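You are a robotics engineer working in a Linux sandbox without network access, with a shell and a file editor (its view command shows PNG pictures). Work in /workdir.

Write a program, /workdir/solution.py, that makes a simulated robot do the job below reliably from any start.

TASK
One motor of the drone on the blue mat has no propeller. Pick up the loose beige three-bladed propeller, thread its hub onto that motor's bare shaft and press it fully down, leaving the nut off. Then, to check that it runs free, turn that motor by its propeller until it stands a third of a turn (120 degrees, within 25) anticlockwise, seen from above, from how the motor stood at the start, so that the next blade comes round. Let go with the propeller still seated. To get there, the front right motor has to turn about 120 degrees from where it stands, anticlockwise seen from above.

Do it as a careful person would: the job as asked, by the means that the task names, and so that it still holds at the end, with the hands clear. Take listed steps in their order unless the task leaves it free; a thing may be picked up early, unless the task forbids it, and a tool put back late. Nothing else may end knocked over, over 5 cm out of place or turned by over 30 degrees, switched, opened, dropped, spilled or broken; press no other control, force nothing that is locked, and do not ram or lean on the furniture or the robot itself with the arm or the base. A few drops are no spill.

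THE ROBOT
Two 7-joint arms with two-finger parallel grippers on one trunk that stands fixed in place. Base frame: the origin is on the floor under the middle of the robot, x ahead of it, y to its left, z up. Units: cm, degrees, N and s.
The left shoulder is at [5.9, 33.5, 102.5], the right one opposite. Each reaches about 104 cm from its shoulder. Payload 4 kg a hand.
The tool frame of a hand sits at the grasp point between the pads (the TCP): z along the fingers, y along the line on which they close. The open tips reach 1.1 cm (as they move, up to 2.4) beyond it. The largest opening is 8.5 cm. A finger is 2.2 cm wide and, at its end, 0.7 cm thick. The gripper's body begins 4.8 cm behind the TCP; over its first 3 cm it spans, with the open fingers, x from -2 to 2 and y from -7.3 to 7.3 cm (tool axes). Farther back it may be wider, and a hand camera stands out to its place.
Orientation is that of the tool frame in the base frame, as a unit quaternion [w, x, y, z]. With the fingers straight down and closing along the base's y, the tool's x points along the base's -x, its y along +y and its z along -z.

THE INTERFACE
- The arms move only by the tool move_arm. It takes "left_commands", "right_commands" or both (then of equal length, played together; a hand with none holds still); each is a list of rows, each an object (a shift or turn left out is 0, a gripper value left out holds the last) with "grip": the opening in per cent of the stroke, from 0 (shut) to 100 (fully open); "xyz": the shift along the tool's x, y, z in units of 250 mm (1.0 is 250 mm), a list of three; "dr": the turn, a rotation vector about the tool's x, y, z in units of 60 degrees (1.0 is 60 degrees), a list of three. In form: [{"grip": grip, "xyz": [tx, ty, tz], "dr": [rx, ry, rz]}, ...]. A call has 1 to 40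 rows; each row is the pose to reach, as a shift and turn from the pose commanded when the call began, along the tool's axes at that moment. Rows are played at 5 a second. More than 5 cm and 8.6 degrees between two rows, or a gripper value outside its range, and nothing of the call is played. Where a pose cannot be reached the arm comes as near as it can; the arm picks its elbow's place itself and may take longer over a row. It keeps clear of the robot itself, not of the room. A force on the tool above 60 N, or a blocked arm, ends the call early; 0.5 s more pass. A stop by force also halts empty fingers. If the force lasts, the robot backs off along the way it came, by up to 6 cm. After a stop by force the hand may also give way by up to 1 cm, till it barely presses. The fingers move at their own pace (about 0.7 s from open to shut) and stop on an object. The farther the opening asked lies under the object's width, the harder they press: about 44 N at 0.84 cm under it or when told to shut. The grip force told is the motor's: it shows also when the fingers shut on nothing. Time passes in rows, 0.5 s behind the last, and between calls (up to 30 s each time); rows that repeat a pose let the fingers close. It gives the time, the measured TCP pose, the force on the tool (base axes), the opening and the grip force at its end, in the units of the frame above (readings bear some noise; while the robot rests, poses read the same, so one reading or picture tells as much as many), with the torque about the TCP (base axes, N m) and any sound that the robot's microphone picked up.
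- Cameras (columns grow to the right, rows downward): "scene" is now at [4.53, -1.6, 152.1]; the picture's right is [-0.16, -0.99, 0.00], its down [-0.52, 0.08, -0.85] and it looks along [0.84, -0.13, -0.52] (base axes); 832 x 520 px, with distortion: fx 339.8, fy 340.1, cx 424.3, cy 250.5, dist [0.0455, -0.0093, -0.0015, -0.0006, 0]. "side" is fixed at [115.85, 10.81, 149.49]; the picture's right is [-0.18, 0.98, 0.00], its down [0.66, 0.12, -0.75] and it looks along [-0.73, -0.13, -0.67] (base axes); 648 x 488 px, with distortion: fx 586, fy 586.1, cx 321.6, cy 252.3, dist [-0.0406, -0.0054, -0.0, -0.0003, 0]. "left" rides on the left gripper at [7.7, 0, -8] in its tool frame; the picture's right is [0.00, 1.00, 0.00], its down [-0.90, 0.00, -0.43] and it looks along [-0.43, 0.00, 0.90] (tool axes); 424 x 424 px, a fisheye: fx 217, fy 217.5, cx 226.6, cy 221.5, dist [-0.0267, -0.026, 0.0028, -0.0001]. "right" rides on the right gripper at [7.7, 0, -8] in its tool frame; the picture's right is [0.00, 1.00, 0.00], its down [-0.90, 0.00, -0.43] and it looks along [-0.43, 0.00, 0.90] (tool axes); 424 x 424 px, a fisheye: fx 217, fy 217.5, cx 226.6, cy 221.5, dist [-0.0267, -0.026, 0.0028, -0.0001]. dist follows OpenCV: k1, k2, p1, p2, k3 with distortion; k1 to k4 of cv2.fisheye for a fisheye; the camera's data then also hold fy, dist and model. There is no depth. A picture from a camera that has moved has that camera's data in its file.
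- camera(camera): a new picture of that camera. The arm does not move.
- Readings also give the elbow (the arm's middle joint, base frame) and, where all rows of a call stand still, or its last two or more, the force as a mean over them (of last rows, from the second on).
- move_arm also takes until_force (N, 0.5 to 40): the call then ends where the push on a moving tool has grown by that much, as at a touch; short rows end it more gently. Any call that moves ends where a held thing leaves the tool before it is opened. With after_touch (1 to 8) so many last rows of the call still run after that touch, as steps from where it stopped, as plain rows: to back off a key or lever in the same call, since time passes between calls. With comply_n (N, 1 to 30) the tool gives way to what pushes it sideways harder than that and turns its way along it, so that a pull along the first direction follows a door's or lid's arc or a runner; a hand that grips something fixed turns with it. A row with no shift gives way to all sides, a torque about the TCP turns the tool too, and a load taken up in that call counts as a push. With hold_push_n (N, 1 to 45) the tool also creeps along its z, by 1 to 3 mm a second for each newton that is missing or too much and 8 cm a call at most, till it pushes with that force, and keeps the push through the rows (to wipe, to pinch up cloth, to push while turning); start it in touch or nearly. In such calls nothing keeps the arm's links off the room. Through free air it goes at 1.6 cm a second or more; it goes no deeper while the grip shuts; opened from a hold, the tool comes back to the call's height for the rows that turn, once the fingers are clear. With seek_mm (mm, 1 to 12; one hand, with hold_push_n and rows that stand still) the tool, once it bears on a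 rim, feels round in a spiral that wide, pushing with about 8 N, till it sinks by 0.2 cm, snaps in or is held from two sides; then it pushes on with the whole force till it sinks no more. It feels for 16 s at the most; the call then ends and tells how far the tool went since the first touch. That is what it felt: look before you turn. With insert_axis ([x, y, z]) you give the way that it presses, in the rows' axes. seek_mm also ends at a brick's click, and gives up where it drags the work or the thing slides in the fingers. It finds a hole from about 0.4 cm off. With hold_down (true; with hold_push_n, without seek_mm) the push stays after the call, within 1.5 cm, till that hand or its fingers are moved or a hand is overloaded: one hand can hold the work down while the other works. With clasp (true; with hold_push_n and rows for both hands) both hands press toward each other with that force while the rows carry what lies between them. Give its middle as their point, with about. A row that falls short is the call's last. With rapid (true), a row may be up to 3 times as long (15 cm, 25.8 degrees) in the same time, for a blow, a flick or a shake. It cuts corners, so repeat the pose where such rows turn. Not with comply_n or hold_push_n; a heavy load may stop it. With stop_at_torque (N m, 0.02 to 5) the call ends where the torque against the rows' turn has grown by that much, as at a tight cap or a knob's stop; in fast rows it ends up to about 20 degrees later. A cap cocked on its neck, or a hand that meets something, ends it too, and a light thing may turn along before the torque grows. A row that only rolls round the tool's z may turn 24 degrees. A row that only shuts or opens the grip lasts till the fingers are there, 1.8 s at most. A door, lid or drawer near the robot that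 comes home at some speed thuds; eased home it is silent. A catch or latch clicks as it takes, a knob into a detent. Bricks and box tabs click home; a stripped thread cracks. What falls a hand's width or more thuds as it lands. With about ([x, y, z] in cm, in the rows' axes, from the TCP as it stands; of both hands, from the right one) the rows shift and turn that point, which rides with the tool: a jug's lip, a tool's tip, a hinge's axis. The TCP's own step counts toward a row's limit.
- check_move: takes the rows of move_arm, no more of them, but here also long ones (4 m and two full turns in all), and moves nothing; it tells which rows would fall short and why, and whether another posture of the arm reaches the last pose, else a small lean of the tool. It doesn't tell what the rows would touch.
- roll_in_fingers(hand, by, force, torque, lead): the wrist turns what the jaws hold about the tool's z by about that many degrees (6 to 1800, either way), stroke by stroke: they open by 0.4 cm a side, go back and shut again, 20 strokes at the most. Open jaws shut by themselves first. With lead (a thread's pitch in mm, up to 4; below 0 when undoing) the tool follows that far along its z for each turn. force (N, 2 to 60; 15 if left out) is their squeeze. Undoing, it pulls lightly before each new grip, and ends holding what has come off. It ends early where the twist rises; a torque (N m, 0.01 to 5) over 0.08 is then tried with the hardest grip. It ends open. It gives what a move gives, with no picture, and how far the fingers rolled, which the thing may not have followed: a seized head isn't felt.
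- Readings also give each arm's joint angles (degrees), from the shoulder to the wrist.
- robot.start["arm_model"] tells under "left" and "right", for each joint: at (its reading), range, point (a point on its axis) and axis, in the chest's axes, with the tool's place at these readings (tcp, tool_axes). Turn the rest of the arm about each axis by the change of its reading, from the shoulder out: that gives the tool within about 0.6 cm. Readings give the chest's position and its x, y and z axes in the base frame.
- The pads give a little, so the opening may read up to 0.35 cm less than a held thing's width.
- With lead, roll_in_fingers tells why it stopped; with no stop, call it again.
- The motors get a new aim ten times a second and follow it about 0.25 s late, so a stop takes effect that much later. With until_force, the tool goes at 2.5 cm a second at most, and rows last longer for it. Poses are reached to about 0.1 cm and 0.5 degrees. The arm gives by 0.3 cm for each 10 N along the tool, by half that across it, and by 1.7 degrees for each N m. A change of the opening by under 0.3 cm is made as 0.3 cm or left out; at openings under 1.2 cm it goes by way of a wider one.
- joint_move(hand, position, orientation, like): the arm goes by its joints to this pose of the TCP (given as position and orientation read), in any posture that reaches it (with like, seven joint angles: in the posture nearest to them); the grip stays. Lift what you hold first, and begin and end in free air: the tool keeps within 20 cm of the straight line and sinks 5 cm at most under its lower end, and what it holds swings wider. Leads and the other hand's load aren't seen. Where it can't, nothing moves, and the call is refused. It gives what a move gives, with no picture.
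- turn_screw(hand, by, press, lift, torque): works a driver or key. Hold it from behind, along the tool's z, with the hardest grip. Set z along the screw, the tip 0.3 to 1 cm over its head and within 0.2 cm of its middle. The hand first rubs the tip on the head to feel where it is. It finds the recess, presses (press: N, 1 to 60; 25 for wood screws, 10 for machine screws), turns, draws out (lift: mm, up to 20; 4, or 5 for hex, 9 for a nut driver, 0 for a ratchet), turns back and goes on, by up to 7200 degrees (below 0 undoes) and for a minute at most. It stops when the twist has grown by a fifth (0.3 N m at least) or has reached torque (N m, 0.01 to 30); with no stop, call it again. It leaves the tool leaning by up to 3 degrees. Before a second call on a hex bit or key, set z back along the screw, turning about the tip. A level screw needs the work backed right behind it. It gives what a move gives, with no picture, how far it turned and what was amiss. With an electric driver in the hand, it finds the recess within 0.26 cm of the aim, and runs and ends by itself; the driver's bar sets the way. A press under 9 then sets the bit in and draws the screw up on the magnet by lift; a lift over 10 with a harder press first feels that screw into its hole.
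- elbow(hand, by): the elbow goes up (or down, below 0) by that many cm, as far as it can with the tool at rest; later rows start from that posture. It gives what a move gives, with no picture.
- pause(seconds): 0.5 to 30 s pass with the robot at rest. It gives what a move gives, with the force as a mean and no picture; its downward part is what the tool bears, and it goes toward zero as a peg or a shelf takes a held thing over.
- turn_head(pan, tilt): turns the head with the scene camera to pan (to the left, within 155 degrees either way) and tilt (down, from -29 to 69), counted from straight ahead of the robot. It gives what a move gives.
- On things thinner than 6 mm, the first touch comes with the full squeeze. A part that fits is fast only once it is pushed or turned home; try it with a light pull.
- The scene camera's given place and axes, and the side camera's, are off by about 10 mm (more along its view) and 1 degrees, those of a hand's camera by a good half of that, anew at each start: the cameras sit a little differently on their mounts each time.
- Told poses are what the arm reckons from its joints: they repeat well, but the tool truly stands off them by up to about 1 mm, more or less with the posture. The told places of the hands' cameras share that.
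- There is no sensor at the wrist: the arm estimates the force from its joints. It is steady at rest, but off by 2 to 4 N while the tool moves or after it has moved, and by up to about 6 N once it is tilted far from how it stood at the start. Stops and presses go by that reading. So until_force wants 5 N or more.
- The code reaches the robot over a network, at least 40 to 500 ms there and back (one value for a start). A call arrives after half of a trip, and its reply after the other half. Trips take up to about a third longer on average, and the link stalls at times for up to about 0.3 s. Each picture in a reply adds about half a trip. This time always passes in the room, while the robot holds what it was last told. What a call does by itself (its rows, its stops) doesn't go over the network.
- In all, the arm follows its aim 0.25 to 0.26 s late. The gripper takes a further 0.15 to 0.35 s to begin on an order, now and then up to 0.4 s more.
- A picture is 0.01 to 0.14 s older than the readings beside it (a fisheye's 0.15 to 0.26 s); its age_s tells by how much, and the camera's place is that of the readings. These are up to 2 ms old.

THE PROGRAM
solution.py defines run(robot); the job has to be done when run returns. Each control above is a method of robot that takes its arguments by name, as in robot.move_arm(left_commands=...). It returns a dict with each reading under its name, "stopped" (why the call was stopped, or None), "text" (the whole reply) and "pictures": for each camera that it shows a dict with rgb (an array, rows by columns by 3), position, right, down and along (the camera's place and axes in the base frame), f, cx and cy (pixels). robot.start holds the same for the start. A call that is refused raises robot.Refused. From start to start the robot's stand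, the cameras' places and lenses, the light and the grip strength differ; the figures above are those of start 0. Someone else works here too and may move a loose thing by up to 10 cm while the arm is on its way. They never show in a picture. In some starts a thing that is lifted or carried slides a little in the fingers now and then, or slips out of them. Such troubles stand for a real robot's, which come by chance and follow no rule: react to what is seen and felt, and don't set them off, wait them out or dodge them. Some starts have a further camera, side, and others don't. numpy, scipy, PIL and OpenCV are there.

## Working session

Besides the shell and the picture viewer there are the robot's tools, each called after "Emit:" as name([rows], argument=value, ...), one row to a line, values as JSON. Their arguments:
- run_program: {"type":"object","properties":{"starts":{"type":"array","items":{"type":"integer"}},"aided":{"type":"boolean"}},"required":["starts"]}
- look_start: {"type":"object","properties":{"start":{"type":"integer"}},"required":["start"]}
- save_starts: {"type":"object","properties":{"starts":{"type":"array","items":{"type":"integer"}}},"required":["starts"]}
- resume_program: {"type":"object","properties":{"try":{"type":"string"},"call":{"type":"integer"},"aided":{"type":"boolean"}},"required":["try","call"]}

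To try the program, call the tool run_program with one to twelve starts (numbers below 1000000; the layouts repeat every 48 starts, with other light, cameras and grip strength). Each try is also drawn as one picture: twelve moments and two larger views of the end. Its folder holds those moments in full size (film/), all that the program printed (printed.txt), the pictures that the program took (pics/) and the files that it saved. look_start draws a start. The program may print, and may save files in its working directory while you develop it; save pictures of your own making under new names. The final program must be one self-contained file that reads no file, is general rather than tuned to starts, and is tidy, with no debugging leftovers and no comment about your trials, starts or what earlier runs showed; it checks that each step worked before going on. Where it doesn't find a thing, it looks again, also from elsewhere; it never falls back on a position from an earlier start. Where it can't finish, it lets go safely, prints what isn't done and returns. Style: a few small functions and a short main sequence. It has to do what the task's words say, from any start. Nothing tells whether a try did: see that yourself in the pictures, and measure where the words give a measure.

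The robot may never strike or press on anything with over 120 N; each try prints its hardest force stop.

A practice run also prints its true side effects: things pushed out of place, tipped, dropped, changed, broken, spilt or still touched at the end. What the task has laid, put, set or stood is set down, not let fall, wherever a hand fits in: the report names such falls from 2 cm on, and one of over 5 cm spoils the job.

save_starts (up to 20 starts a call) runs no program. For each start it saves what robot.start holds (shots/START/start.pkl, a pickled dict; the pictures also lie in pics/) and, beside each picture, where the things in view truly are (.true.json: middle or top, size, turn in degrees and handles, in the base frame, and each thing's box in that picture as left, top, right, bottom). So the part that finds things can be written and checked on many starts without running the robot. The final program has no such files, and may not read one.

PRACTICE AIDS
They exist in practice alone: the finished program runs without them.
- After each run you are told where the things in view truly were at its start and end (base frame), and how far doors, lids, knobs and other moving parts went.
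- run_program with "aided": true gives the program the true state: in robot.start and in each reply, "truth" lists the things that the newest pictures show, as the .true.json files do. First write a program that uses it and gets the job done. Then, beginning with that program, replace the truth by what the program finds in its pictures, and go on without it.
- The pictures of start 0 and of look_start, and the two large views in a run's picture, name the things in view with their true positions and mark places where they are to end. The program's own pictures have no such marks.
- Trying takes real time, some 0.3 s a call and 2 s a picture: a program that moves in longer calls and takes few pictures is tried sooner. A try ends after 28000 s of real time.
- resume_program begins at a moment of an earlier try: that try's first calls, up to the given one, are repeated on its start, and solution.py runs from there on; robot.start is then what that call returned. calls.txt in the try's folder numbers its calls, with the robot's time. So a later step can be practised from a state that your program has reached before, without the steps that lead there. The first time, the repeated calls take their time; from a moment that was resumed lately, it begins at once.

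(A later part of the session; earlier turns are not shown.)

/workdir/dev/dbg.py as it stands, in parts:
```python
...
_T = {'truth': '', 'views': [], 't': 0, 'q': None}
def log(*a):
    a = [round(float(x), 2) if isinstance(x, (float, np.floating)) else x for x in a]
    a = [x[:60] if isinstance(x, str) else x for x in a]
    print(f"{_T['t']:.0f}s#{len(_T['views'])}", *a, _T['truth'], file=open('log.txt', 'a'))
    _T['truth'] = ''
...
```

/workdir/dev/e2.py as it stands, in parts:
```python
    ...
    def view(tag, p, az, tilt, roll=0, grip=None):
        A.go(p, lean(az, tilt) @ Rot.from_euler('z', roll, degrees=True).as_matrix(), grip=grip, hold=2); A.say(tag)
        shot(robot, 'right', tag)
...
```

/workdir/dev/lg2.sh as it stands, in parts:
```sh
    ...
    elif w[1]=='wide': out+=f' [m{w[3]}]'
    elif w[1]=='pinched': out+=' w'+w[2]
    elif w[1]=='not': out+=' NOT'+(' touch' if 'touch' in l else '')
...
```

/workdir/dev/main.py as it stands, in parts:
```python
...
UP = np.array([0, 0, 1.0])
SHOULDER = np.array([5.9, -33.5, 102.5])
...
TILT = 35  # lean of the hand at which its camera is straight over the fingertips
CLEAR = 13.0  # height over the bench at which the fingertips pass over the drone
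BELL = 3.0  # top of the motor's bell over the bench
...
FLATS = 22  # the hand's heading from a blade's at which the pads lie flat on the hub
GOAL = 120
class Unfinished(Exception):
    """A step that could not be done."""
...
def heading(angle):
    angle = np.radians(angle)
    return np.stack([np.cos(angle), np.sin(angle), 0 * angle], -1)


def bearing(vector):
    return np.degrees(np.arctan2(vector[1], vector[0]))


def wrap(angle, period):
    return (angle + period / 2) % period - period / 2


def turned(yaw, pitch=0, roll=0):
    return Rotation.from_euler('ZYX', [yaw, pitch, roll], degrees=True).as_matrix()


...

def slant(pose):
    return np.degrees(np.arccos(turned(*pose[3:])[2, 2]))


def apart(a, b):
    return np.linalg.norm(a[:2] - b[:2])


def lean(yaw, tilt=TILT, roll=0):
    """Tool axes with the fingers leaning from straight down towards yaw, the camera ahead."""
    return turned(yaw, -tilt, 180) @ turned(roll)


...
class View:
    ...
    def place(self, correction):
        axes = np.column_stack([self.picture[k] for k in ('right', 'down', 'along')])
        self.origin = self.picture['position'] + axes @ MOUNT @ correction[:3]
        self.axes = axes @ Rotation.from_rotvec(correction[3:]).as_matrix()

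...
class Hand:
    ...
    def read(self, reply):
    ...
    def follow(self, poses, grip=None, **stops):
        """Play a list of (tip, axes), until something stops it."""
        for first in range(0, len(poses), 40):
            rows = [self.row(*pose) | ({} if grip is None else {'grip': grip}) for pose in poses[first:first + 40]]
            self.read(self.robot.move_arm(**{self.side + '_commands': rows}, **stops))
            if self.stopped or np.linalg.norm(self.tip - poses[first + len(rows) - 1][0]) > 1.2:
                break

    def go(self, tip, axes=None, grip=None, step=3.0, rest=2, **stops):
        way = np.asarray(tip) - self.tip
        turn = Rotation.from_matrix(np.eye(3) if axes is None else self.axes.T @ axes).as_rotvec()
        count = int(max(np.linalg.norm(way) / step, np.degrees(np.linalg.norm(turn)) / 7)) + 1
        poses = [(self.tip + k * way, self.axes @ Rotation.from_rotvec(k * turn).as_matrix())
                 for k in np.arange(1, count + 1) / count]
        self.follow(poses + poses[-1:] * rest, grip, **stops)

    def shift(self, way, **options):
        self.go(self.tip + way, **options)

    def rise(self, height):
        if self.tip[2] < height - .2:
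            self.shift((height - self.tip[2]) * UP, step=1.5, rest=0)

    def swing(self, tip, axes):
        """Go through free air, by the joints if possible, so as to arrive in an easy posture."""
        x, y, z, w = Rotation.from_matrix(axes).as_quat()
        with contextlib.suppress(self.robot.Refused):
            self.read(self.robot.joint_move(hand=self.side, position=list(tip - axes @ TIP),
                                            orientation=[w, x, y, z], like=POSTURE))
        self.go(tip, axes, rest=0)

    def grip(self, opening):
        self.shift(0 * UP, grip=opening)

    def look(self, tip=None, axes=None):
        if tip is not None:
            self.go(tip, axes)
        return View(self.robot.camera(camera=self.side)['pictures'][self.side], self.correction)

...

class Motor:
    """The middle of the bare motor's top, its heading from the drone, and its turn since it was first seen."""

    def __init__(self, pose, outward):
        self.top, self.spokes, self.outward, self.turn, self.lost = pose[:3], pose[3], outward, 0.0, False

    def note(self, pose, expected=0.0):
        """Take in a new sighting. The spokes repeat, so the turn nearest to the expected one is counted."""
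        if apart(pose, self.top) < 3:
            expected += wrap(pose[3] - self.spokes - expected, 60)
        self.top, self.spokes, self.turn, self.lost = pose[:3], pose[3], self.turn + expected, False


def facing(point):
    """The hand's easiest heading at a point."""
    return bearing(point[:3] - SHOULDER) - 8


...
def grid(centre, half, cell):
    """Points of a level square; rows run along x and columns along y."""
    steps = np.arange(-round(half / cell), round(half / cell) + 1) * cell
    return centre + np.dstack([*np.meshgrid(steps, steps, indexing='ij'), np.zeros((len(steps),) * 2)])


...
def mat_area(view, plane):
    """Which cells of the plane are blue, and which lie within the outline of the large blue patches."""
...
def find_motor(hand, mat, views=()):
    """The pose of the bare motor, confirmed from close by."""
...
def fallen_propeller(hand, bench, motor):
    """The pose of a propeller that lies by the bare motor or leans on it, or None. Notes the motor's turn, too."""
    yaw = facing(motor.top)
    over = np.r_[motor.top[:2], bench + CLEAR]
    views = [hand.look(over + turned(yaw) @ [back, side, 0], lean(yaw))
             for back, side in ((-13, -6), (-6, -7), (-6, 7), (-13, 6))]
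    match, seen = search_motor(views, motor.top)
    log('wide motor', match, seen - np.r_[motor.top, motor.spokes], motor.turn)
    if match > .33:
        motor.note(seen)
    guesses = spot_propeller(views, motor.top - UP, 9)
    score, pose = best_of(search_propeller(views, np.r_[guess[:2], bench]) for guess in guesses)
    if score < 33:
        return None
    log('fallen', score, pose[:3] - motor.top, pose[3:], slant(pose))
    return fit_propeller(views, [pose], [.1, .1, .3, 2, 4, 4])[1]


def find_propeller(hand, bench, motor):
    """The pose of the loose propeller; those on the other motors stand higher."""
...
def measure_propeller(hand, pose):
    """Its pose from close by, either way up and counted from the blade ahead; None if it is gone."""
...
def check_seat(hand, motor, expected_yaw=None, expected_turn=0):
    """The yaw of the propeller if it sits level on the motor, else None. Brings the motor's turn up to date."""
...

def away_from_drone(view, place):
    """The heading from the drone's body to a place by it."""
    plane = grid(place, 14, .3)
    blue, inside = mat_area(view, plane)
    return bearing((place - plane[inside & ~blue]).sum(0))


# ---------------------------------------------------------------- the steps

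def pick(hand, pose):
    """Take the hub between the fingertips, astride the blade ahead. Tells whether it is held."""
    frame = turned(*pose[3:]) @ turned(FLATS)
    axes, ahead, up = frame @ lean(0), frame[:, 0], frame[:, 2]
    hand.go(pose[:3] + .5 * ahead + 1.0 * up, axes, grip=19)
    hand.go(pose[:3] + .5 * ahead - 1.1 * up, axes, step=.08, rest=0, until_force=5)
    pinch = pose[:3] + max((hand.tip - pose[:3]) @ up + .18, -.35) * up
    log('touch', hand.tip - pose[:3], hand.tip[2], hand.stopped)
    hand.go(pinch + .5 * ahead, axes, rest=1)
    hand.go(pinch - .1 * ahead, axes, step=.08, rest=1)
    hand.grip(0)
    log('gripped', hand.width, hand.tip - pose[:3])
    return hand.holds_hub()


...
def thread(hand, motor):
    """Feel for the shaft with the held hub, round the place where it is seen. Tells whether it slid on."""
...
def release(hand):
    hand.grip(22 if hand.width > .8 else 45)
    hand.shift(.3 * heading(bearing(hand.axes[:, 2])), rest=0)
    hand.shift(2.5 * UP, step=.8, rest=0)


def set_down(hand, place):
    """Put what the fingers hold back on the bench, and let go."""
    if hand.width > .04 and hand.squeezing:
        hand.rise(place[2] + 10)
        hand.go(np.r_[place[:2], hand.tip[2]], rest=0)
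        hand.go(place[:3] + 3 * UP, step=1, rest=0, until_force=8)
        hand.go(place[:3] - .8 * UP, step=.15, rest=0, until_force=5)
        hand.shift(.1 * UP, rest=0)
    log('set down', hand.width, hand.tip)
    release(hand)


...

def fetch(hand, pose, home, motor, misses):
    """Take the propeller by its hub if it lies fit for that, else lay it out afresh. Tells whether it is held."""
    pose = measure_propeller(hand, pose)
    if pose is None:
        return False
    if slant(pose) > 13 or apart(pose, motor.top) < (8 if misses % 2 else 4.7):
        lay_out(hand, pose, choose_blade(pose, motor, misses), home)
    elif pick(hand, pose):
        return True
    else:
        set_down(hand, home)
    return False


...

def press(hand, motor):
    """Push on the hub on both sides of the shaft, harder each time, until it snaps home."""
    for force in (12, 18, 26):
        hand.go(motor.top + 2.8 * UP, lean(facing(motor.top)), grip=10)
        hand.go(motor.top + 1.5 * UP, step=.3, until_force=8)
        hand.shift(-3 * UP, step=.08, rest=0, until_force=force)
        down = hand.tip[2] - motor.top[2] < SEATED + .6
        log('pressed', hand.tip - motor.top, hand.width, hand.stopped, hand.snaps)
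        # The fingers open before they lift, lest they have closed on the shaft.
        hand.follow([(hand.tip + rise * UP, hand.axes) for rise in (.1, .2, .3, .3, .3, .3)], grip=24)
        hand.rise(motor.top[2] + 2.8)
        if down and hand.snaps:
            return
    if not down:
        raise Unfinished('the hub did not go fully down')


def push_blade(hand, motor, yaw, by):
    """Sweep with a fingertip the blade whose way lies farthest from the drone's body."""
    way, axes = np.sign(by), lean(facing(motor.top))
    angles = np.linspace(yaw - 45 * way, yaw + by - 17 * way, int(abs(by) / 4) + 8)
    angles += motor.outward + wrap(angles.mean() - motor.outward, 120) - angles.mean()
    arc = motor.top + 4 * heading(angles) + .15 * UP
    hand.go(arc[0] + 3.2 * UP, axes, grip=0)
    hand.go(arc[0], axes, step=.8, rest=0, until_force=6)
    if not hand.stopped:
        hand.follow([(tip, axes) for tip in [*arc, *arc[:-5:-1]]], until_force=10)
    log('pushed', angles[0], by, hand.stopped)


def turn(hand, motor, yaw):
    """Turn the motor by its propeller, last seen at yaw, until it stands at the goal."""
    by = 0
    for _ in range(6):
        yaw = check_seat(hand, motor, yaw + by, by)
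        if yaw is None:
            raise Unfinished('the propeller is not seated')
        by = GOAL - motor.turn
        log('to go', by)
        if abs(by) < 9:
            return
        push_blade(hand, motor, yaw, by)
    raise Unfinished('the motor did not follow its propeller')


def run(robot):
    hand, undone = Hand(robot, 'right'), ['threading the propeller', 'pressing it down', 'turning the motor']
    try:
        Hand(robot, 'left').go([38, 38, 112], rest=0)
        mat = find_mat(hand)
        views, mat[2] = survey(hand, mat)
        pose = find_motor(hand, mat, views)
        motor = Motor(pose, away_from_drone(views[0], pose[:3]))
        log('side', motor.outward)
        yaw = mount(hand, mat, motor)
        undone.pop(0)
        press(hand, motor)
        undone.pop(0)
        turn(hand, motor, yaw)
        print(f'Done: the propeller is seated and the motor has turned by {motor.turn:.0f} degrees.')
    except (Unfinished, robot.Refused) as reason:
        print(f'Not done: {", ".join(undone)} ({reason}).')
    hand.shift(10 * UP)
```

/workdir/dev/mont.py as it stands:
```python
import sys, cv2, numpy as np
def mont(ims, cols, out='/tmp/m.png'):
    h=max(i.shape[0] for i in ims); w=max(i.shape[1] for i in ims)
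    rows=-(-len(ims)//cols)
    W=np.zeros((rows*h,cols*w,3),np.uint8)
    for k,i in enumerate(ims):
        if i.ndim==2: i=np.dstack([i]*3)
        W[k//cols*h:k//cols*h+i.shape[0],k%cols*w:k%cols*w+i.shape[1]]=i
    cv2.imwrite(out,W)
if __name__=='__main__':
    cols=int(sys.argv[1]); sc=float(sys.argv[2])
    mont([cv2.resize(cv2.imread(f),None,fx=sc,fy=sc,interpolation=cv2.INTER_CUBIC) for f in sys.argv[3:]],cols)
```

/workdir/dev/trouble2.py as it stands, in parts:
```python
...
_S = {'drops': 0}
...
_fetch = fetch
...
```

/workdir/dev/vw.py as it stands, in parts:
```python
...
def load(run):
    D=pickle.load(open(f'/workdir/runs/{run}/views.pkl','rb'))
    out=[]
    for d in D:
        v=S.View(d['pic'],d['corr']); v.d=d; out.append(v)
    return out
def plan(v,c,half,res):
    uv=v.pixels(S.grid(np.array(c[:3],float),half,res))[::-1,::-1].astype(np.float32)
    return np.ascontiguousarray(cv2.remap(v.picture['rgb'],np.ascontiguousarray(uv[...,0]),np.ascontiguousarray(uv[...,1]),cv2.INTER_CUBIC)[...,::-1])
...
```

```bash
cd /workdir; dev/lg2.sh 042_start3{1,5,7} | cut -c1-170
```

```text
== 042_start31
#15 (-14.3 12.7 -3.2) y3 p-2 r0 t2 M-0.0 blade5 h-3.0 d-0.2 w0.11 STOP:the held thing left the  NOT
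FLIPPED
 #20 (-14.7 12.2 -3.2) y9 p-1 r0 t1 M-0.0 hub1.23
DROPPED down0.0 [m0.22]
 #34 (-1.8 0.3 0.1) y-12 p-63 r3 t63 M0.0 blade-8 h5.2 d-0.9 free w0.25 down0.15
 #39 (-11.0 12.3 -3.2) y-46 p-6 r-0 t5 M0.0 hub1.2
DROPPED down0.0 [m0.21]
 #53 (-1.8 0.6 0.1) y-6 p-61 r3 t61 M0.0 blade-109 h-2.3 d0.2 w0.0 NOT [m0.36]
 #62 (-3.2 2.4 -2.6) y16 p-0 r2 t0 M0.0 blade138 h-2.3 d-0.8 free w0.29 down0.11
 #67 (-16.4 10.2 -3.2) y-8 p-0 r1 t0 M-14.3 hub1.2 lowered(-0.0 -0.0 1.1) togo131.48 togo5.33
== 042_start35
#15 (-14.3 12.7 -3.3) y3 p-2 r1 t2 M-0.0 blade5 h-3.0 d-0.0 STOP:the held thing left the  w0.0 NOT
FLIPPED
 #20 (-14.6 12.4 -3.3) y5 p-2 r1 t1 M-0.0 hub1.2
DROPPED down0.0 [m0.51]
 #30 (-4.5 -0.1 -2.5) y-33 p5 r-5 t7 M-0.0 blade-150 h-1.7 d-0.9 free w0.16 STOP:the held thing left the  down0.0 [m0.53]
 #39 (-4.2 -1.8 -2.5) y-49 p0 r-1 t1 M-0.0 blade-167 h-2.3 d1.2 w0.0 NOT [m0.48]
 #48 (-4.2 -1.8 -2.5) y-49 p1 r-1 t1 M-0.0 blade-47 h-2.5 d3.7 w0.0 NOT [m0.45]
 #57 (-4.2 -1.9 -2.5) y-49 p1 r-1 t1 M-0.0 blade73 h-2.5 d0.7 w0.0 NOT [m0.48]
 #66 (-4.2 -1.8 -2.5) y-49 p1 r-1 t1 M-0.5 blade-167 h-2.3 d-1.0 free w0.19 NOT [m0.41]
 #75 (-4.0 -2.1 -2.5) y-49 p1 r-1 t1 M-28.7 blade-167 h-2.3 d-0.8 free w0.29 down0.0
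 #80 (-15.7 10.3 -3.4) y35 p-0 r-179 t180 M-51.0 blade33 h-3.5 d0.0 w0.0 NOT
 #85 (-15.8 9.2 -3.4) y36 p0 r-180 t180 M-51.0 blade34 h-3.5 d0.0 w0.0 NOT
 #90 (-15.4 8.4 -3.4) y44 p0 r-180 t180 M-51.0 blade162 h-3.5 d0.1 w0.03 NOT
 #95 (-15.3 8.6 -3.3) y46 p0 r-179 t180 M-51.0 blade-76 h-3.5 d0.0 w0.19 down0.03
 #100 (-16.5 10.6 -3.2) y51 p0 r-0 t0 M-51.0 hub1.2
DROPPED down0.0 [m0.25]
 #114 (-2.6 -1.3 -1.1) y3 p-34 r1 t34 M-51.0 blade5 h2.2 d-0.9 free w0.91 NOT [m0.39]
 #123 (-3.2 -0.6 -2.3) y-35 p-8 r-2 t8 M-51.0 blade87 h-2.8 d-0.0 w0.0 NOT [m0.48]
 #132 (-3.2 -0.8 -2.5) y-37 p1 r-1 t1 M-51.0 blade-155 h-2.3 d-0.7 free w0.88 down0.13
 #137 (-12.5 10.8 -3.3) y58 p-0 r1 t1 M-52.8 hub1.25 lowered(0.0 0.0 2.3) lowered(-0.0 -0.0 1.1) togo169.54 togo49.57 togo-0.18
== 042_start37
#15 (-14.3 12.7 -3.1) y3 p-1 r0 t2 M-0.0 blade5 h-2.9 d-0.1 w0.0 NOT
FLIPPED
 #20 (-14.6 12.4 -3.1) y2 p-1 r0 t1 M-0.0 hub1.2
DROPPED down0.0 [m0.26]
 #30 (-4.4 -0.6 -2.3) y-27 p4 r-4 t6 M0.0 blade-145 h-1.7 d-0.8 free w0.0 NOT [m0.24]
 #39 (-3.6 -0.9 -2.4) y-56 p0 r-1 t1 M0.0 blade-54 h-2.4 d3.2 w0.0 NOT [m0.24]
 #48 (-3.6 -0.9 -2.5) y-56 p1 r-1 t1 M-0.0 blade66 h-2.4 d-0.3 w0.0 NOT [m0.25]
 #57 (-4.1 -0.7 -2.4) y-66 p1 r-3 t1 M-58.6 blade-63 h-2.4 d0.0 w0.0 NOT [m0.28]
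 #66 (-4.2 -0.7 -2.4) y-64 p1 r-2 t1 M-58.6 blade-61 h-2.5 d-0.3 STOP:the held thing left the  w0.0 NOT [m0.28]
 #75 (-4.9 -1.0 -2.3) y-57 p4 r-6 t8 M-58.6 blade-174 h-1.4 d-0.9 free w0.16 STOP:the held thing left the  down0.0 [m0.24]
 #84 (-2.1 2.8 -2.4) y7 p0 r-0 t0 M-58.6 blade9 h-2.3 d-0.5 w0.16 STOP:the held thing left the  down0.0 [m0.24]
 #93 (-1.9 5.4 -2.5) y-8 p-1 r1 t0 M-57.3 hub1.2
DROPPED down0.0 [m0.07]
 #107 (-0.7 3.6 -2.5) y-23 p-0 r0 t0 M-57.3 blade-141 h-2.4 d-0.3 w0.2 STOP:the held thing left the  down0.0
 #112 (-15.6 14.7 -3.1) y-39 p0 r0 t0 M-57.3 hub1.2 STOP:the held thing left the  SHORT down0.0
 #119 (-12.3 6.7 -3.1) y-56 p-1 r-0 t1 M-57.3 hub1.2 lowered(-0.0 0.0 2.4) lowered(0.1 0.5 3.4) down0.16
 #128 (-11.6 16.6 -3.1) y-48 p-4 r179 t176 M-61.4 blade-50 h-2.8 d-0.2 w0.0 NOT
 #133 (-12.5 16.1 -3.0) y-41 p-4 r179 t176 M-61.4 blade-43 h-2.8 d-0.2 w0.0 NOT
 #138 (-13.0 15.8 -3.1) y-40 p-3 r180 t177 M-61.4 blade-162 h-3.4 d-0.1 w0.0 NOT
 #143 (-13.0 16.1 -3.1) y-41 p-3 r179 t177 M-61.4 blade77 h-3.5 d0.0 w0.0 NOT
 #148 (-12.9 16.0 -3.1) y-43 p-2 r179 t177 M-61.4 blade-45 h-3.0 d0.0 w0.0 NOT
UNFINISHED
```

```bash
cd /workdir; grep "pushed" runs/042_start35/log.txt | cut -c1-120; grep -h " close\| blade\|pinched\|set down\|FLIP" runs/032_start30/log.txt runs/033_start30/log.txt | tr -s ' ' | sed 's/\[ /[/g; s/ \]/]/g; s/touch F\[[^]]*\]/touch/; s/ close.*\] y/ close y/; s/ M\[.*//' | cut -c1-110 | head -24; grep -h "wide motor" runs/042_start3[17]/log.txt | tr -s ' ' | sed 's/\[ /[/g; s/| T.*M\[[^]]*\]/M/' | cut -c1-90
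```

```text
934s#145 pushed 67.65 169.54 touch F[ 2.3 -0.8 -1.1] 
952s#147 pushed 67.67 49.57 None 
108s#0 blade 23.23 [-1.74 -2.38 -0.54] [0.06 0.22 -0.97] [-0.01 -0.09 0.57] touch 
110s#0 pinched 0.32 [-0.05 -0.15 1.31] 
123s#0 set down 0.24 [64.84 3.58 81.85] 
100s#0 blade 23.23 [2.73 -0.38 1.18] [0.25 -0.46 -0.85] [-1.34 1.25 10.35] None 
103s#0 pinched 0.0 [-1.33 1.25 10.37] 
104s#0 set down 0.0 [76.67 -6.2 92.74] 
182s#31 wide motor 0.22 [0.01 -0. -0.04 -0.21] 0.0 
326s#50 wide motor 0.21 [-0. 0.01 -0.04 0.28] 0.0 
383s#59 wide motor 0.36 [-0. -0.09 0.03 0.81] 0.0 
137s#27 wide motor 0.26 [-0.03 -0.01 0.08 -0.35] 0.0 
186s#36 wide motor 0.24 [-0. 0.02 0.1 -0.42] 0.0 M 0.0
230s#45 wide motor 0.24 [-0.02 -0.02 0.06 -0. ] 0.0 M -0.0
282s#54 wide motor 0.25 [0. -0.23 0.06 1.65] 0.0 M -58.6
330s#63 wide motor 0.28 [0. -0.36 0.01 1.87] 0.0 
378s#72 wide motor 0.28 [0.02 -0.45 0.08 -57.66] 0.0 
436s#81 wide motor 0.24 [0.02 -0.43 0.02 2.2 ] 0.0 M -58.6
492s#90 wide motor 0.24 [0.02 -0.52 0.06 3.72] 0.0 
558s#104 wide motor 0.07 [0.26 -0.02 -0.79 -40.88] 0.0 M -57.3
```

```bash
cd /workdir; cat > dev/exp_inv.py <<'E'

# ---- pinches on an inverted propeller (development only)
def mount(hand, mat, motor):
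    pose = find_propeller(hand, mat[2], motor); pose = measure_propeller(hand, pose); pick(hand, pose)
    base = pose[:3] + [-7, -3, 0]
    set_down(hand, base); pose[:3] = base
    trials = list(TRIALS)
    for _ in range(len(trials) + 5):
        hand.rise(mat[2] + 9)
        new = measure_propeller(hand, np.r_[pose[:4] * [1, 1, 1, 1], 0, 0]) if not _T.get('far') else None
        if new is None: new = measure_propeller(hand, find_propeller(hand, mat[2], motor))
        pose = new; inv = slant(pose) > 90
        if not trials: break
        r, tilt, back = trials.pop(0) if inv else (5.7, 35, .1)
        spots = [pose[:3] + turned(*pose[3:]) @ turned(b) @ [r, .035 * r, 0] for b in (0, 120, 240)]
        spot = min(spots, key=lambda s: abs(wrap(bearing(s - pose[:3]) - facing(s), 360))); along = bearing(spot - pose[:3])
        hand.go(spot + 2.5 * UP, lean(along, tilt), grip=24, rest=1)
        hand.go(spot - 1.2 * UP, step=.08, rest=0, until_force=5); z = hand.tip[2]
        hand.shift(back * UP, rest=0); hand.grip(0); w0 = hand.width; t0 = hand.tip
        hand.shift(3 * UP, step=.5); w1 = hand.width; hand.look()
        log('RES', inv, r, tilt, back, 'z', z, pose[2], spot[2], 'w', w0, w1)
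        _T['far'] = w1 > .04
        if w1 > .04:
            if not inv: hand.rise(mat[2] + 8); hand.go(hand.tip, turned(along, 0, 55) @ turned(-along) @ hand.axes)
            hand.shift((base - pose[:3]) * [1, 1, 0])
            hand.go(np.r_[hand.tip[:2], t0[2]], step=.2, rest=0, until_force=6); hand.shift(.1 * UP, rest=0)
        release(hand)
        if not inv: hand.rise(mat[2] + 15); hand.swing(hand.tip, lean(facing(base)))
    raise Unfinished('experiment over')
E
(cat dev/main.py dev/dbg.py; cat <<'E'
TRIALS=[(5.7,35,-.1),(5.7,10,-.1),(4.5,10,-.1),(3,10,-.1),(5.7,10,.05),(4.5,10,.05),(3,10,.05),(6,0,0),(5.7,35,-.2),(5.7,20,-.1),(4.5,20,-.1),(6,10,-.1)]
E
cat dev/exp_inv.py) > solution.py; python3 -m py_compile solution.py
```

```text
(no output)
```

Emit:
run_program(starts=[34], aided=true)

```text
start 34: the program ran to its end; ended at 614 s after 381 calls; force stops 0; side effects: prop fr tipped; picture: runs/043_start34/film.png
truly, at the start (base frame, cm): front right motor middle [75.3, -8.0, 83.1], turned to -0.0 degrees (shut 0.0, open 360.0); propeller middle [62.3, 4.5, 80.4], turned -90.0 degrees
truly, at the end (base frame, cm): front right motor middle [75.3, -8.0, 83.1], turned to -0.0 degrees (shut 0.0, open 360.0); propeller middle [54.6, 2.3, 80.4], turned -49.0 degrees; printed camera mount middle [69.5, 12.0, 81.2], turned -90.0 degrees; circuit board middle [70.0, 19.0, 80.6], turned -90.0 degrees; solder reel middle [79.5, 12.0, 84.3], turned to -0.0 degrees (shut 0.0, open 360.0); circuit board middle [70.0, 24.0, 80.6], turned -82.0 degrees; solder dispenser middle [78.6, 12.0, 82.9], turned -90.0 degrees; racing drone middle [81.8, -17.2, 85.3], turned 116.0 degrees; propeller nut middle [74.8, -26.1, 84.8], turned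 -90.0 degrees; front battery strap middle [84.1, -17.3, 86.5], turned to -0.0 degrees (shut -12.0, open 35.0); propeller middle [74.6, -27.5, 84.2], turned -90.0 degrees; front left motor middle [74.8, -26.1, 83.1], turned to -0.0 degrees (shut 0.0, open 360.0); propeller middle [89.7, -7.6, 84.2], turned -90.0 degrees; rear right motor middle [88.9, -8.4, 83.1], turned to -0.0 degrees (shut 0.0, open 360.0); rear battery strap middle [86.7, -16.7, 86.5], turned to 0.0 degrees (shut -12.0, open 35.0); board holder middle [89.5, 12.5, 81.3], turned -90.0 degrees
truly, parts that move: front right motor turns from 0 (shut) to 360 (open) degrees: -0 at the start, -0 to -0 on the way, -0 at the end; front left motor turns from 0 (shut) to 360 (open) degrees: -0 at the start, -0 to -0 on the way, -0 at the end; front battery strap turns from -12 (shut) to 35 (open) degrees: -0 at the start, -0 to -0 on the way, -0 at the end; rear battery strap turns from -12 (shut) to 35 (open) degrees: 0 at the start, 0 to 0 on the way, 0 at the end; solder reel turns from 0 (shut) to 360 (open) degrees: -0 at the start, -0 to -0 on the way, -0 at the end; rear right motor turns from 0 (shut) to 360 (open) degrees: -0 at the start, -0 to -0 on the way, -0 at the end; rear left motor turns from 0 (shut) to 360 (open) degrees: -0 at the start, -0 to -0 on the way, -0 at the end; inner screw box lid turns from 0 (shut) to 150 (open) degrees: -0 at the start, -0 to -0 on the way, -0 at the end
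Not done: threading the propeller, pressing it down, turning the motor (experiment over).
```

```bash
cd /workdir; grep "RES\|STOP\|SHORT" runs/043_start34/log.txt | tr -s ' ' | sed 's/\[ /[/g; s/ \]/]/g; s/ M\[[^]]*\].*//' | cut -c1-130
```

```text
113s#19 RES False 5.7 35 0.1 z 80.03 80.33 80.35 w 0.2 0.2 | T [55.1, 1.5, 85.0] y-126.0 t65
164s#25 RES True 5.7 35 -0.1 z 80.03 80.28 80.28 w 0.12 0.04 | T [55.9, -1.4, 84.8] y93.0 t116
206s#34 RES True 5.7 10 -0.1 z 80.02 80.25 80.23 w 0.24 0.08 | T [55.6, -0.3, 85.1] y73.0 t112
245s#40 RES True 4.5 10 -0.1 z 80.04 80.31 80.31 w 0.4 0.12 | T [54.6, 4.2, 84.4] y56.0 t114
284s#46 RES True 3 10 -0.1 z 80.04 80.21 80.18 w 0.56 0.12 | T [55.2, 3.0, 83.5] y46.0 t119
326s#52 RES True 5.7 10 0.05 z 80.03 80.26 80.28 w 0.12 0.08 | T [54.7, 2.6, 84.6] y65.0 t111
368s#58 RES True 4.5 10 0.05 z 80.04 80.21 80.26 w 0.28 0.08 | T [51.6, 1.1, 83.7] y44.0 t113
407s#64 RES True 3 10 0.05 z 80.02 80.21 80.22 w 0.52 0.12 | T [52.1, 1.5, 83.1] y19.0 t119
447s#70 RES True 6 0 0 z 80.02 80.16 80.17 w 0.08 0.04 | T [52.6, 2.0, 84.4] y1.0 t114
489s#79 RES True 5.7 35 -0.2 z 80.01 80.26 80.24 w 0.0 0.0 | T [51.2, 2.5, 80.4] y-18.0 t180
517s#83 RES True 5.7 20 -0.1 z 80.05 80.13 80.15 w 0.16 0.08 | T [51.1, 2.9, 84.2] y-9.0 t115
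556s#89 RES True 4.5 20 -0.1 z 80.02 80.13 80.14 w 0.36 0.08 | T [53.0, 3.1, 83.5] y-27.0 t114
597s#94 STOP ght hand): the held thing left the tool; the commanded pose is now the measured one [54.74 9.68 81.01] 
597s#95 RES True 6 10 -0.1 z 80.04 80.3 80.35 w 0.04 0.0 | T [54.6, 2.3, 80.4] y-49.0 t180
```

```bash
cd /workdir; cp dev/main.py dev/main_042.py; python3 - <<'E'
s=open('dev/main.py').read()
def rep(a,b):
    global s
    assert s.count(a)==1,(a,s.count(a)); s=s.replace(a,b)
def between(a,b,new):
    global s
    i=s.index(a); j=s.index(b,i); s=s[:i]+new+s[j:]
rep('''def slant(pose):
    return np.degrees(np.arccos(turned(*pose[3:])[2, 2]))
''','''def inverted(pose):
    return turned(*pose[3:])[2, 2] < 0


def upright(pose):
    """The propeller's axes, with z upwards whichever way up it lies."""
    return turned(*pose[3:]) @ turned(0, 0, 180 * inverted(pose))


def slant(pose):
    return np.degrees(np.arccos(min(upright(pose)[2, 2], 1)))
''')
between('class Motor:','    def note(','''class Motor:
    """The middle of the bare motor's top, the drone's outline from there, and its turn since it was first seen."""

    def __init__(self, pose, drone):
        self.top, self.spokes, self.drone, self.turn, self.lost = pose[:3], pose[3], drone, 0.0, False

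''')
rep("    if match > .33:\n","    if match > .18:\n")
between('def away_from_drone(','# ---------------------------------------------------------------- the steps','''def drone_outline(views, place):
    """The points round a place, counted from it, at which something hides the mat in every view."""
    plane = grid(place - 1.8 * UP, 14, .3)
    blue, inside = np.any([mat_area(view, plane) for view in views], axis=0)
    return (plane - place)[cv2.morphologyEx(np.uint8(inside & ~blue), cv2.MORPH_OPEN, np.ones((3, 3))) > 0]


''')
rep("    frame = turned(*pose[3:]) @ turned(FLATS)\n","    frame = upright(pose) @ turned(FLATS)\n")
between('def set_down(','def mount(','''def set_down(hand, bench, place=None):
    """Lower what the fingers hold till it touches, here or over a place, and let go."""
    if hand.width > .04 and hand.squeezing:
        if place is not None:
            hand.rise(bench + 7)
            hand.go(np.r_[place[:2], hand.tip[2]], step=2, rest=1)
        hand.go(np.r_[hand.tip[:2], bench - .4], step=.2, rest=0, until_force=8)
        hand.shift(.2 * UP, rest=0)
    log('set down', hand.width, hand.tip)
    release(hand)


def blade_spots(pose, r):
    return pose[:3] + np.array([turned(blade) @ [r, .035 * r, .015 * r] for blade in (0, 120, 240)]) @ turned(*pose[3:]).T


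def choose_blade(pose, motor, misses):
    """A spot near the tip of a blade that is raised and clear of the drone; the next such one after a miss."""
    def clear(spot):
        gaps = np.linalg.norm((motor.top + motor.drone - spot)[:, :2], axis=1)
        return gaps.min(initial=3.5) + 2 * max(spot[2] - motor.top[2] + 1, 0)

    def merit(spot):
        askew = abs(wrap(bearing(spot - pose[:3]) - facing(spot), 180))
        return min(clear(spot), 3.5) + 3 * min(spot[2] - motor.top[2] + BELL, 1) - askew / 90

    spots = sorted(blade_spots(pose, 5.5), key=merit, reverse=True)
    log('merits', np.array([[*(spot - motor.top), clear(spot), merit(spot)] for spot in spots]).round(1).tolist())
    spots = [spot for spot in spots if clear(spot) > 2.5] or spots
    return spots[misses % len(spots)]


def lift_by_blade(hand, pose, spot):
    """Pinch a blade at spot, and raise it a little unless it hangs on something. Tells whether it came up."""
    yaw = facing(spot) + np.clip(wrap(bearing(spot - pose[:3]) - facing(spot), 180), -65, 65)
    tilt = np.clip(2.5 * (apart(spot, SHOULDER) - 62), 15, TILT)  # as upright as the arm's reach allows
    hand.rise(spot[2] + 7)
    hand.go(np.r_[spot[:2], hand.tip[2]], lean(yaw, tilt), grip=24)
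    hand.go(spot + 1.5 * UP, step=1, until_force=10)
    hand.go(spot - .9 * UP, step=.08, rest=0, until_force=5)
    log('blade', spot - pose[:3], hand.tip - spot, spot, hand.stopped)
    hand.shift(.06 * UP, rest=0)
    hand.grip(0)
    log('pinched', hand.width)
    if .04 < hand.width < 1.25:
        hand.shift(3.5 * UP, step=.3, rest=0, until_force=7)
        log('lifted' if not hand.stopped else 'not lifted', hand.width, hand.stopped)
        return not hand.stopped
    return False


def move_clear(hand, pose, spot, motor, spare):
    """Carry the propeller by a spot on a blade a short way, from the motor and towards the spare place."""
    if lift_by_blade(hand, pose, spot):
        way = heading(bearing(pose[:3] - motor.top)) + heading(bearing(spare - pose[:3]))
        hand.shift(8 * heading(bearing(way)), step=.5, rest=0, until_force=7)
        log('carried', hand.width, hand.stopped)
    set_down(hand, spare[2])


def turn_over(hand, pose, bench):
    """A pinch stands a blade nearly on edge; with some more roll the propeller topples to its other side."""
    spot = max(blade_spots(pose, 4.5), key=lambda spot: spot @ heading(facing(pose)))
    along = bearing(spot - pose[:3])
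    if lift_by_blade(hand, pose, spot):
        hand.go(hand.tip + 1.5 * UP, turned(along, 0, 55) @ turned(-along) @ hand.axes)
    set_down(hand, bench)
    hand.rise(bench + CLEAR + 5)
    hand.swing(hand.tip, lean(facing(pose)))


def fetch(hand, pose, motor, spare, misses):
    """Take the propeller by its hub if it lies fit for that, else lay it out better. Tells whether it is held."""
    pose = measure_propeller(hand, pose)
    if pose is None:
        return False
    if slant(pose) > 13 or apart(pose, motor.top) < (8 if misses % 2 else 4.7):
        move_clear(hand, pose, choose_blade(pose, motor, misses), motor, spare)
    elif inverted(pose) and apart(pose, spare) < 4:
        turn_over(hand, pose, spare[2])
    elif pick(hand, pose) and not inverted(pose):
        return True
    else:
        set_down(hand, spare[2], spare)
    return False


''')
between('def mount(','def press(','''def mount(hand, mat, motor):
    """Fetch the propeller and thread it onto the shaft, again if it is lost on the way. Returns its yaw there."""
    places = []
    for _ in range(20):
        if motor.lost:
            motor.note(find_motor(hand, mat))
        pose = find_propeller(hand, mat[2], motor)
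        misses = sum(apart(pose, place) < 1 for place in places)
        places.append(np.r_[pose[:2], mat[2]])
        spare = places[0] - 7 * heading(facing(places[0]))  # free bench, a little nearer than where it first lay
        on_shaft = apart(pose, motor.top) < .5 and slant(pose) < 12
        if not on_shaft:
            if not fetch(hand, pose, motor, spare, misses):
                continue
            if thread(hand, motor):
                release(hand)
            else:
                set_down(hand, mat[2], spare)
        if on_shaft or apart(hand.tip, motor.top) < 1.5:
            yaw = check_seat(hand, motor)
            if yaw is not None:
                return yaw
    raise Unfinished('the propeller did not go onto the shaft')


''')
between('def push_blade(','def run(','''def push_blade(hand, motor, yaw, by):
    """Sweep with a fingertip the blade whose way lies farthest from the drone. Returns how far it was swept."""
    way, axes, outward = np.sign(by), lean(facing(motor.top)), bearing(-motor.drone.sum(0))
    course = np.linspace(yaw - 45 * way, yaw + by - 17 * way, int(abs(by) / 4) + 8)
    course += outward + wrap(course.mean() - outward, 120) - course.mean()
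    arc = motor.top + 4 * heading(course) + .15 * UP
    hand.go(arc[0] + 3.2 * UP, axes, grip=0)
    hand.go(arc[0], axes, step=.5, rest=0, until_force=8)
    if hand.tip[2] > arc[0, 2] + .25:
        log('pushed not', hand.stopped)
        return 0
    hand.follow([(tip, axes) for tip in arc], until_force=10)
    reached = np.linalg.norm(arc - hand.tip, axis=1).argmin()
    log('pushed', course[0], by, hand.stopped, course[-1] - course[reached])
    hand.follow([(tip, axes) for tip in arc[reached::-1][:4]], until_force=10)
    return way * max(abs(by) - abs(course[-1] - course[reached]), 0)


def turn(hand, motor, yaw):
    """Turn the motor by its propeller, last seen at yaw, until it stands at the goal."""
    swept = 0
    for _ in range(8):
        yaw = check_seat(hand, motor, yaw + swept, swept)
        if yaw is None:
            raise Unfinished('the propeller is not seated')
        log('to go', GOAL - motor.turn)
        if abs(GOAL - motor.turn) < 9:
            return
        swept = push_blade(hand, motor, yaw, np.clip(GOAL - motor.turn, -130, 130))
    raise Unfinished('the motor did not follow its propeller')


''')
rep("Motor(pose, away_from_drone(views[0], pose[:3]))","Motor(pose, drone_outline(views, pose[:3]))")
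rep("log('side', motor.outward)","log('side', bearing(-motor.drone.sum(0)), len(motor.drone))")
open('dev/main.py','w').write(s)
t=open('dev/trouble2.py').read()
a=t.index("def fetch(")
t=t[:a]+"""def fetch(hand, pose, motor, spare, misses):
    if FLIP and not _S.get('flipped'):
        _S['flipped'] = True
        pose = measure_propeller(hand, pose); pick(hand, pose); set_down(hand, spare[2], spare); hand.rise(spare[2] + 9)
        turn_over(hand, measure_propeller(hand, np.r_[spare[:2], pose[2:]]), spare[2]); log('FLIPPED'); return False
    return _fetch(hand, pose, motor, spare, misses)
"""
open('dev/trouble2.py','w').write(t)
l=open('dev/lg2.sh').read()
l=l.replace("    elif w[1]=='pinched'","    elif w[1]=='carried': out+=' CARRYSTOP' if 'touch' in l else ''\n    elif w[1]=='pushed': out+=' pushed'+(' not' if 'not' in l else '')+(' TOUCH' if 'touch' in l else '')\n    elif w[1]=='pinched'")
open('dev/lg2.sh','w').write(l)
E
cat > /tmp/ob.py <<'E'
import sys; sys.path[:0]=['/workdir/dev']
from vw import *
import re,glob,os
S.log=lambda *a:None
ims=[]
for run in sorted(os.path.basename(d) for d in glob.glob('/workdir/runs/031_*')):
    V=load(run); L=open(f'/workdir/runs/{run}/log.txt').read().split('\n')
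    m=[l for l in L if ' motor ' in l and ' on motor' not in l][0]; top=np.array(re.search(r'\[([^]]*)\]',m).group(1).split(),float)[:3]
    k=int(re.search(r'#(\d+)',[l for l in L if ' calib' in l][0]).group(1)); vs=V[k-6:k]
    for v in vs: v.place(V[k].d['corr'])
    b=S.drone_outline(vs,top); print(run,[l for l in L if ' side' in l][0].split()[2],round(S.bearing(-b.sum(0))),len(b),end='; ')
    im=plan(vs[2],top-[0,0,1.8],14,.12); n=im.shape[0]//2
    for p in b: im[int(round(n-p[0]/.12))%im.shape[0],int(round(n-p[1]/.12))%im.shape[0]]=(0,255,0)
    ims.append(im)
mont(ims,5)
E
python3 /tmp/ob.py
```

```text
031_start30 148.35 106 553; 031_start31 114.49 106 566; 031_start32 116.87 105 550; 031_start33 116.43 106 551; 031_start34 118.26 106 541; 031_start35 117.81 106 538; 031_start36 118.22 106 563; 031_start37 117.35 106 565; 031_start38 118.26 106 552; 031_start39 136.56 106 564; 
```

View /tmp/m.png

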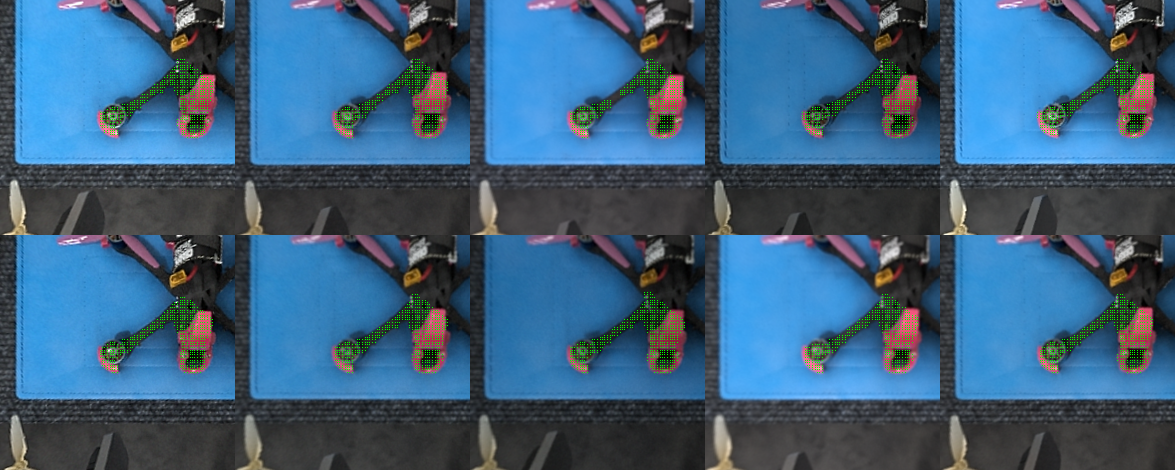

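```bash
cd /workdir; python3 - <<'E'
s=open('dev/main.py').read()
a="    return pose[:3] + np.array([turned(blade) @ [r, .035 * r, .015 * r] for blade in (0, 120, 240)]) @ turned(*pose[3:]).T\n"
assert a in s
s=s.replace(a,'''    """The middle of each blade at r from the hub."""
    return [pose[:3] + r * turned(*pose[3:]) @ turned(blade) @ [1, .035, .015] for blade in (0, 120, 240)]
''')
open('dev/main.py','w').write(s)
E
(cat dev/main.py dev/dbg.py; echo "DROPS=2; FLIP=True"; cat dev/trouble2.py) > solution.py; python3 -m py_compile solution.py
```

```text
(no output)
```

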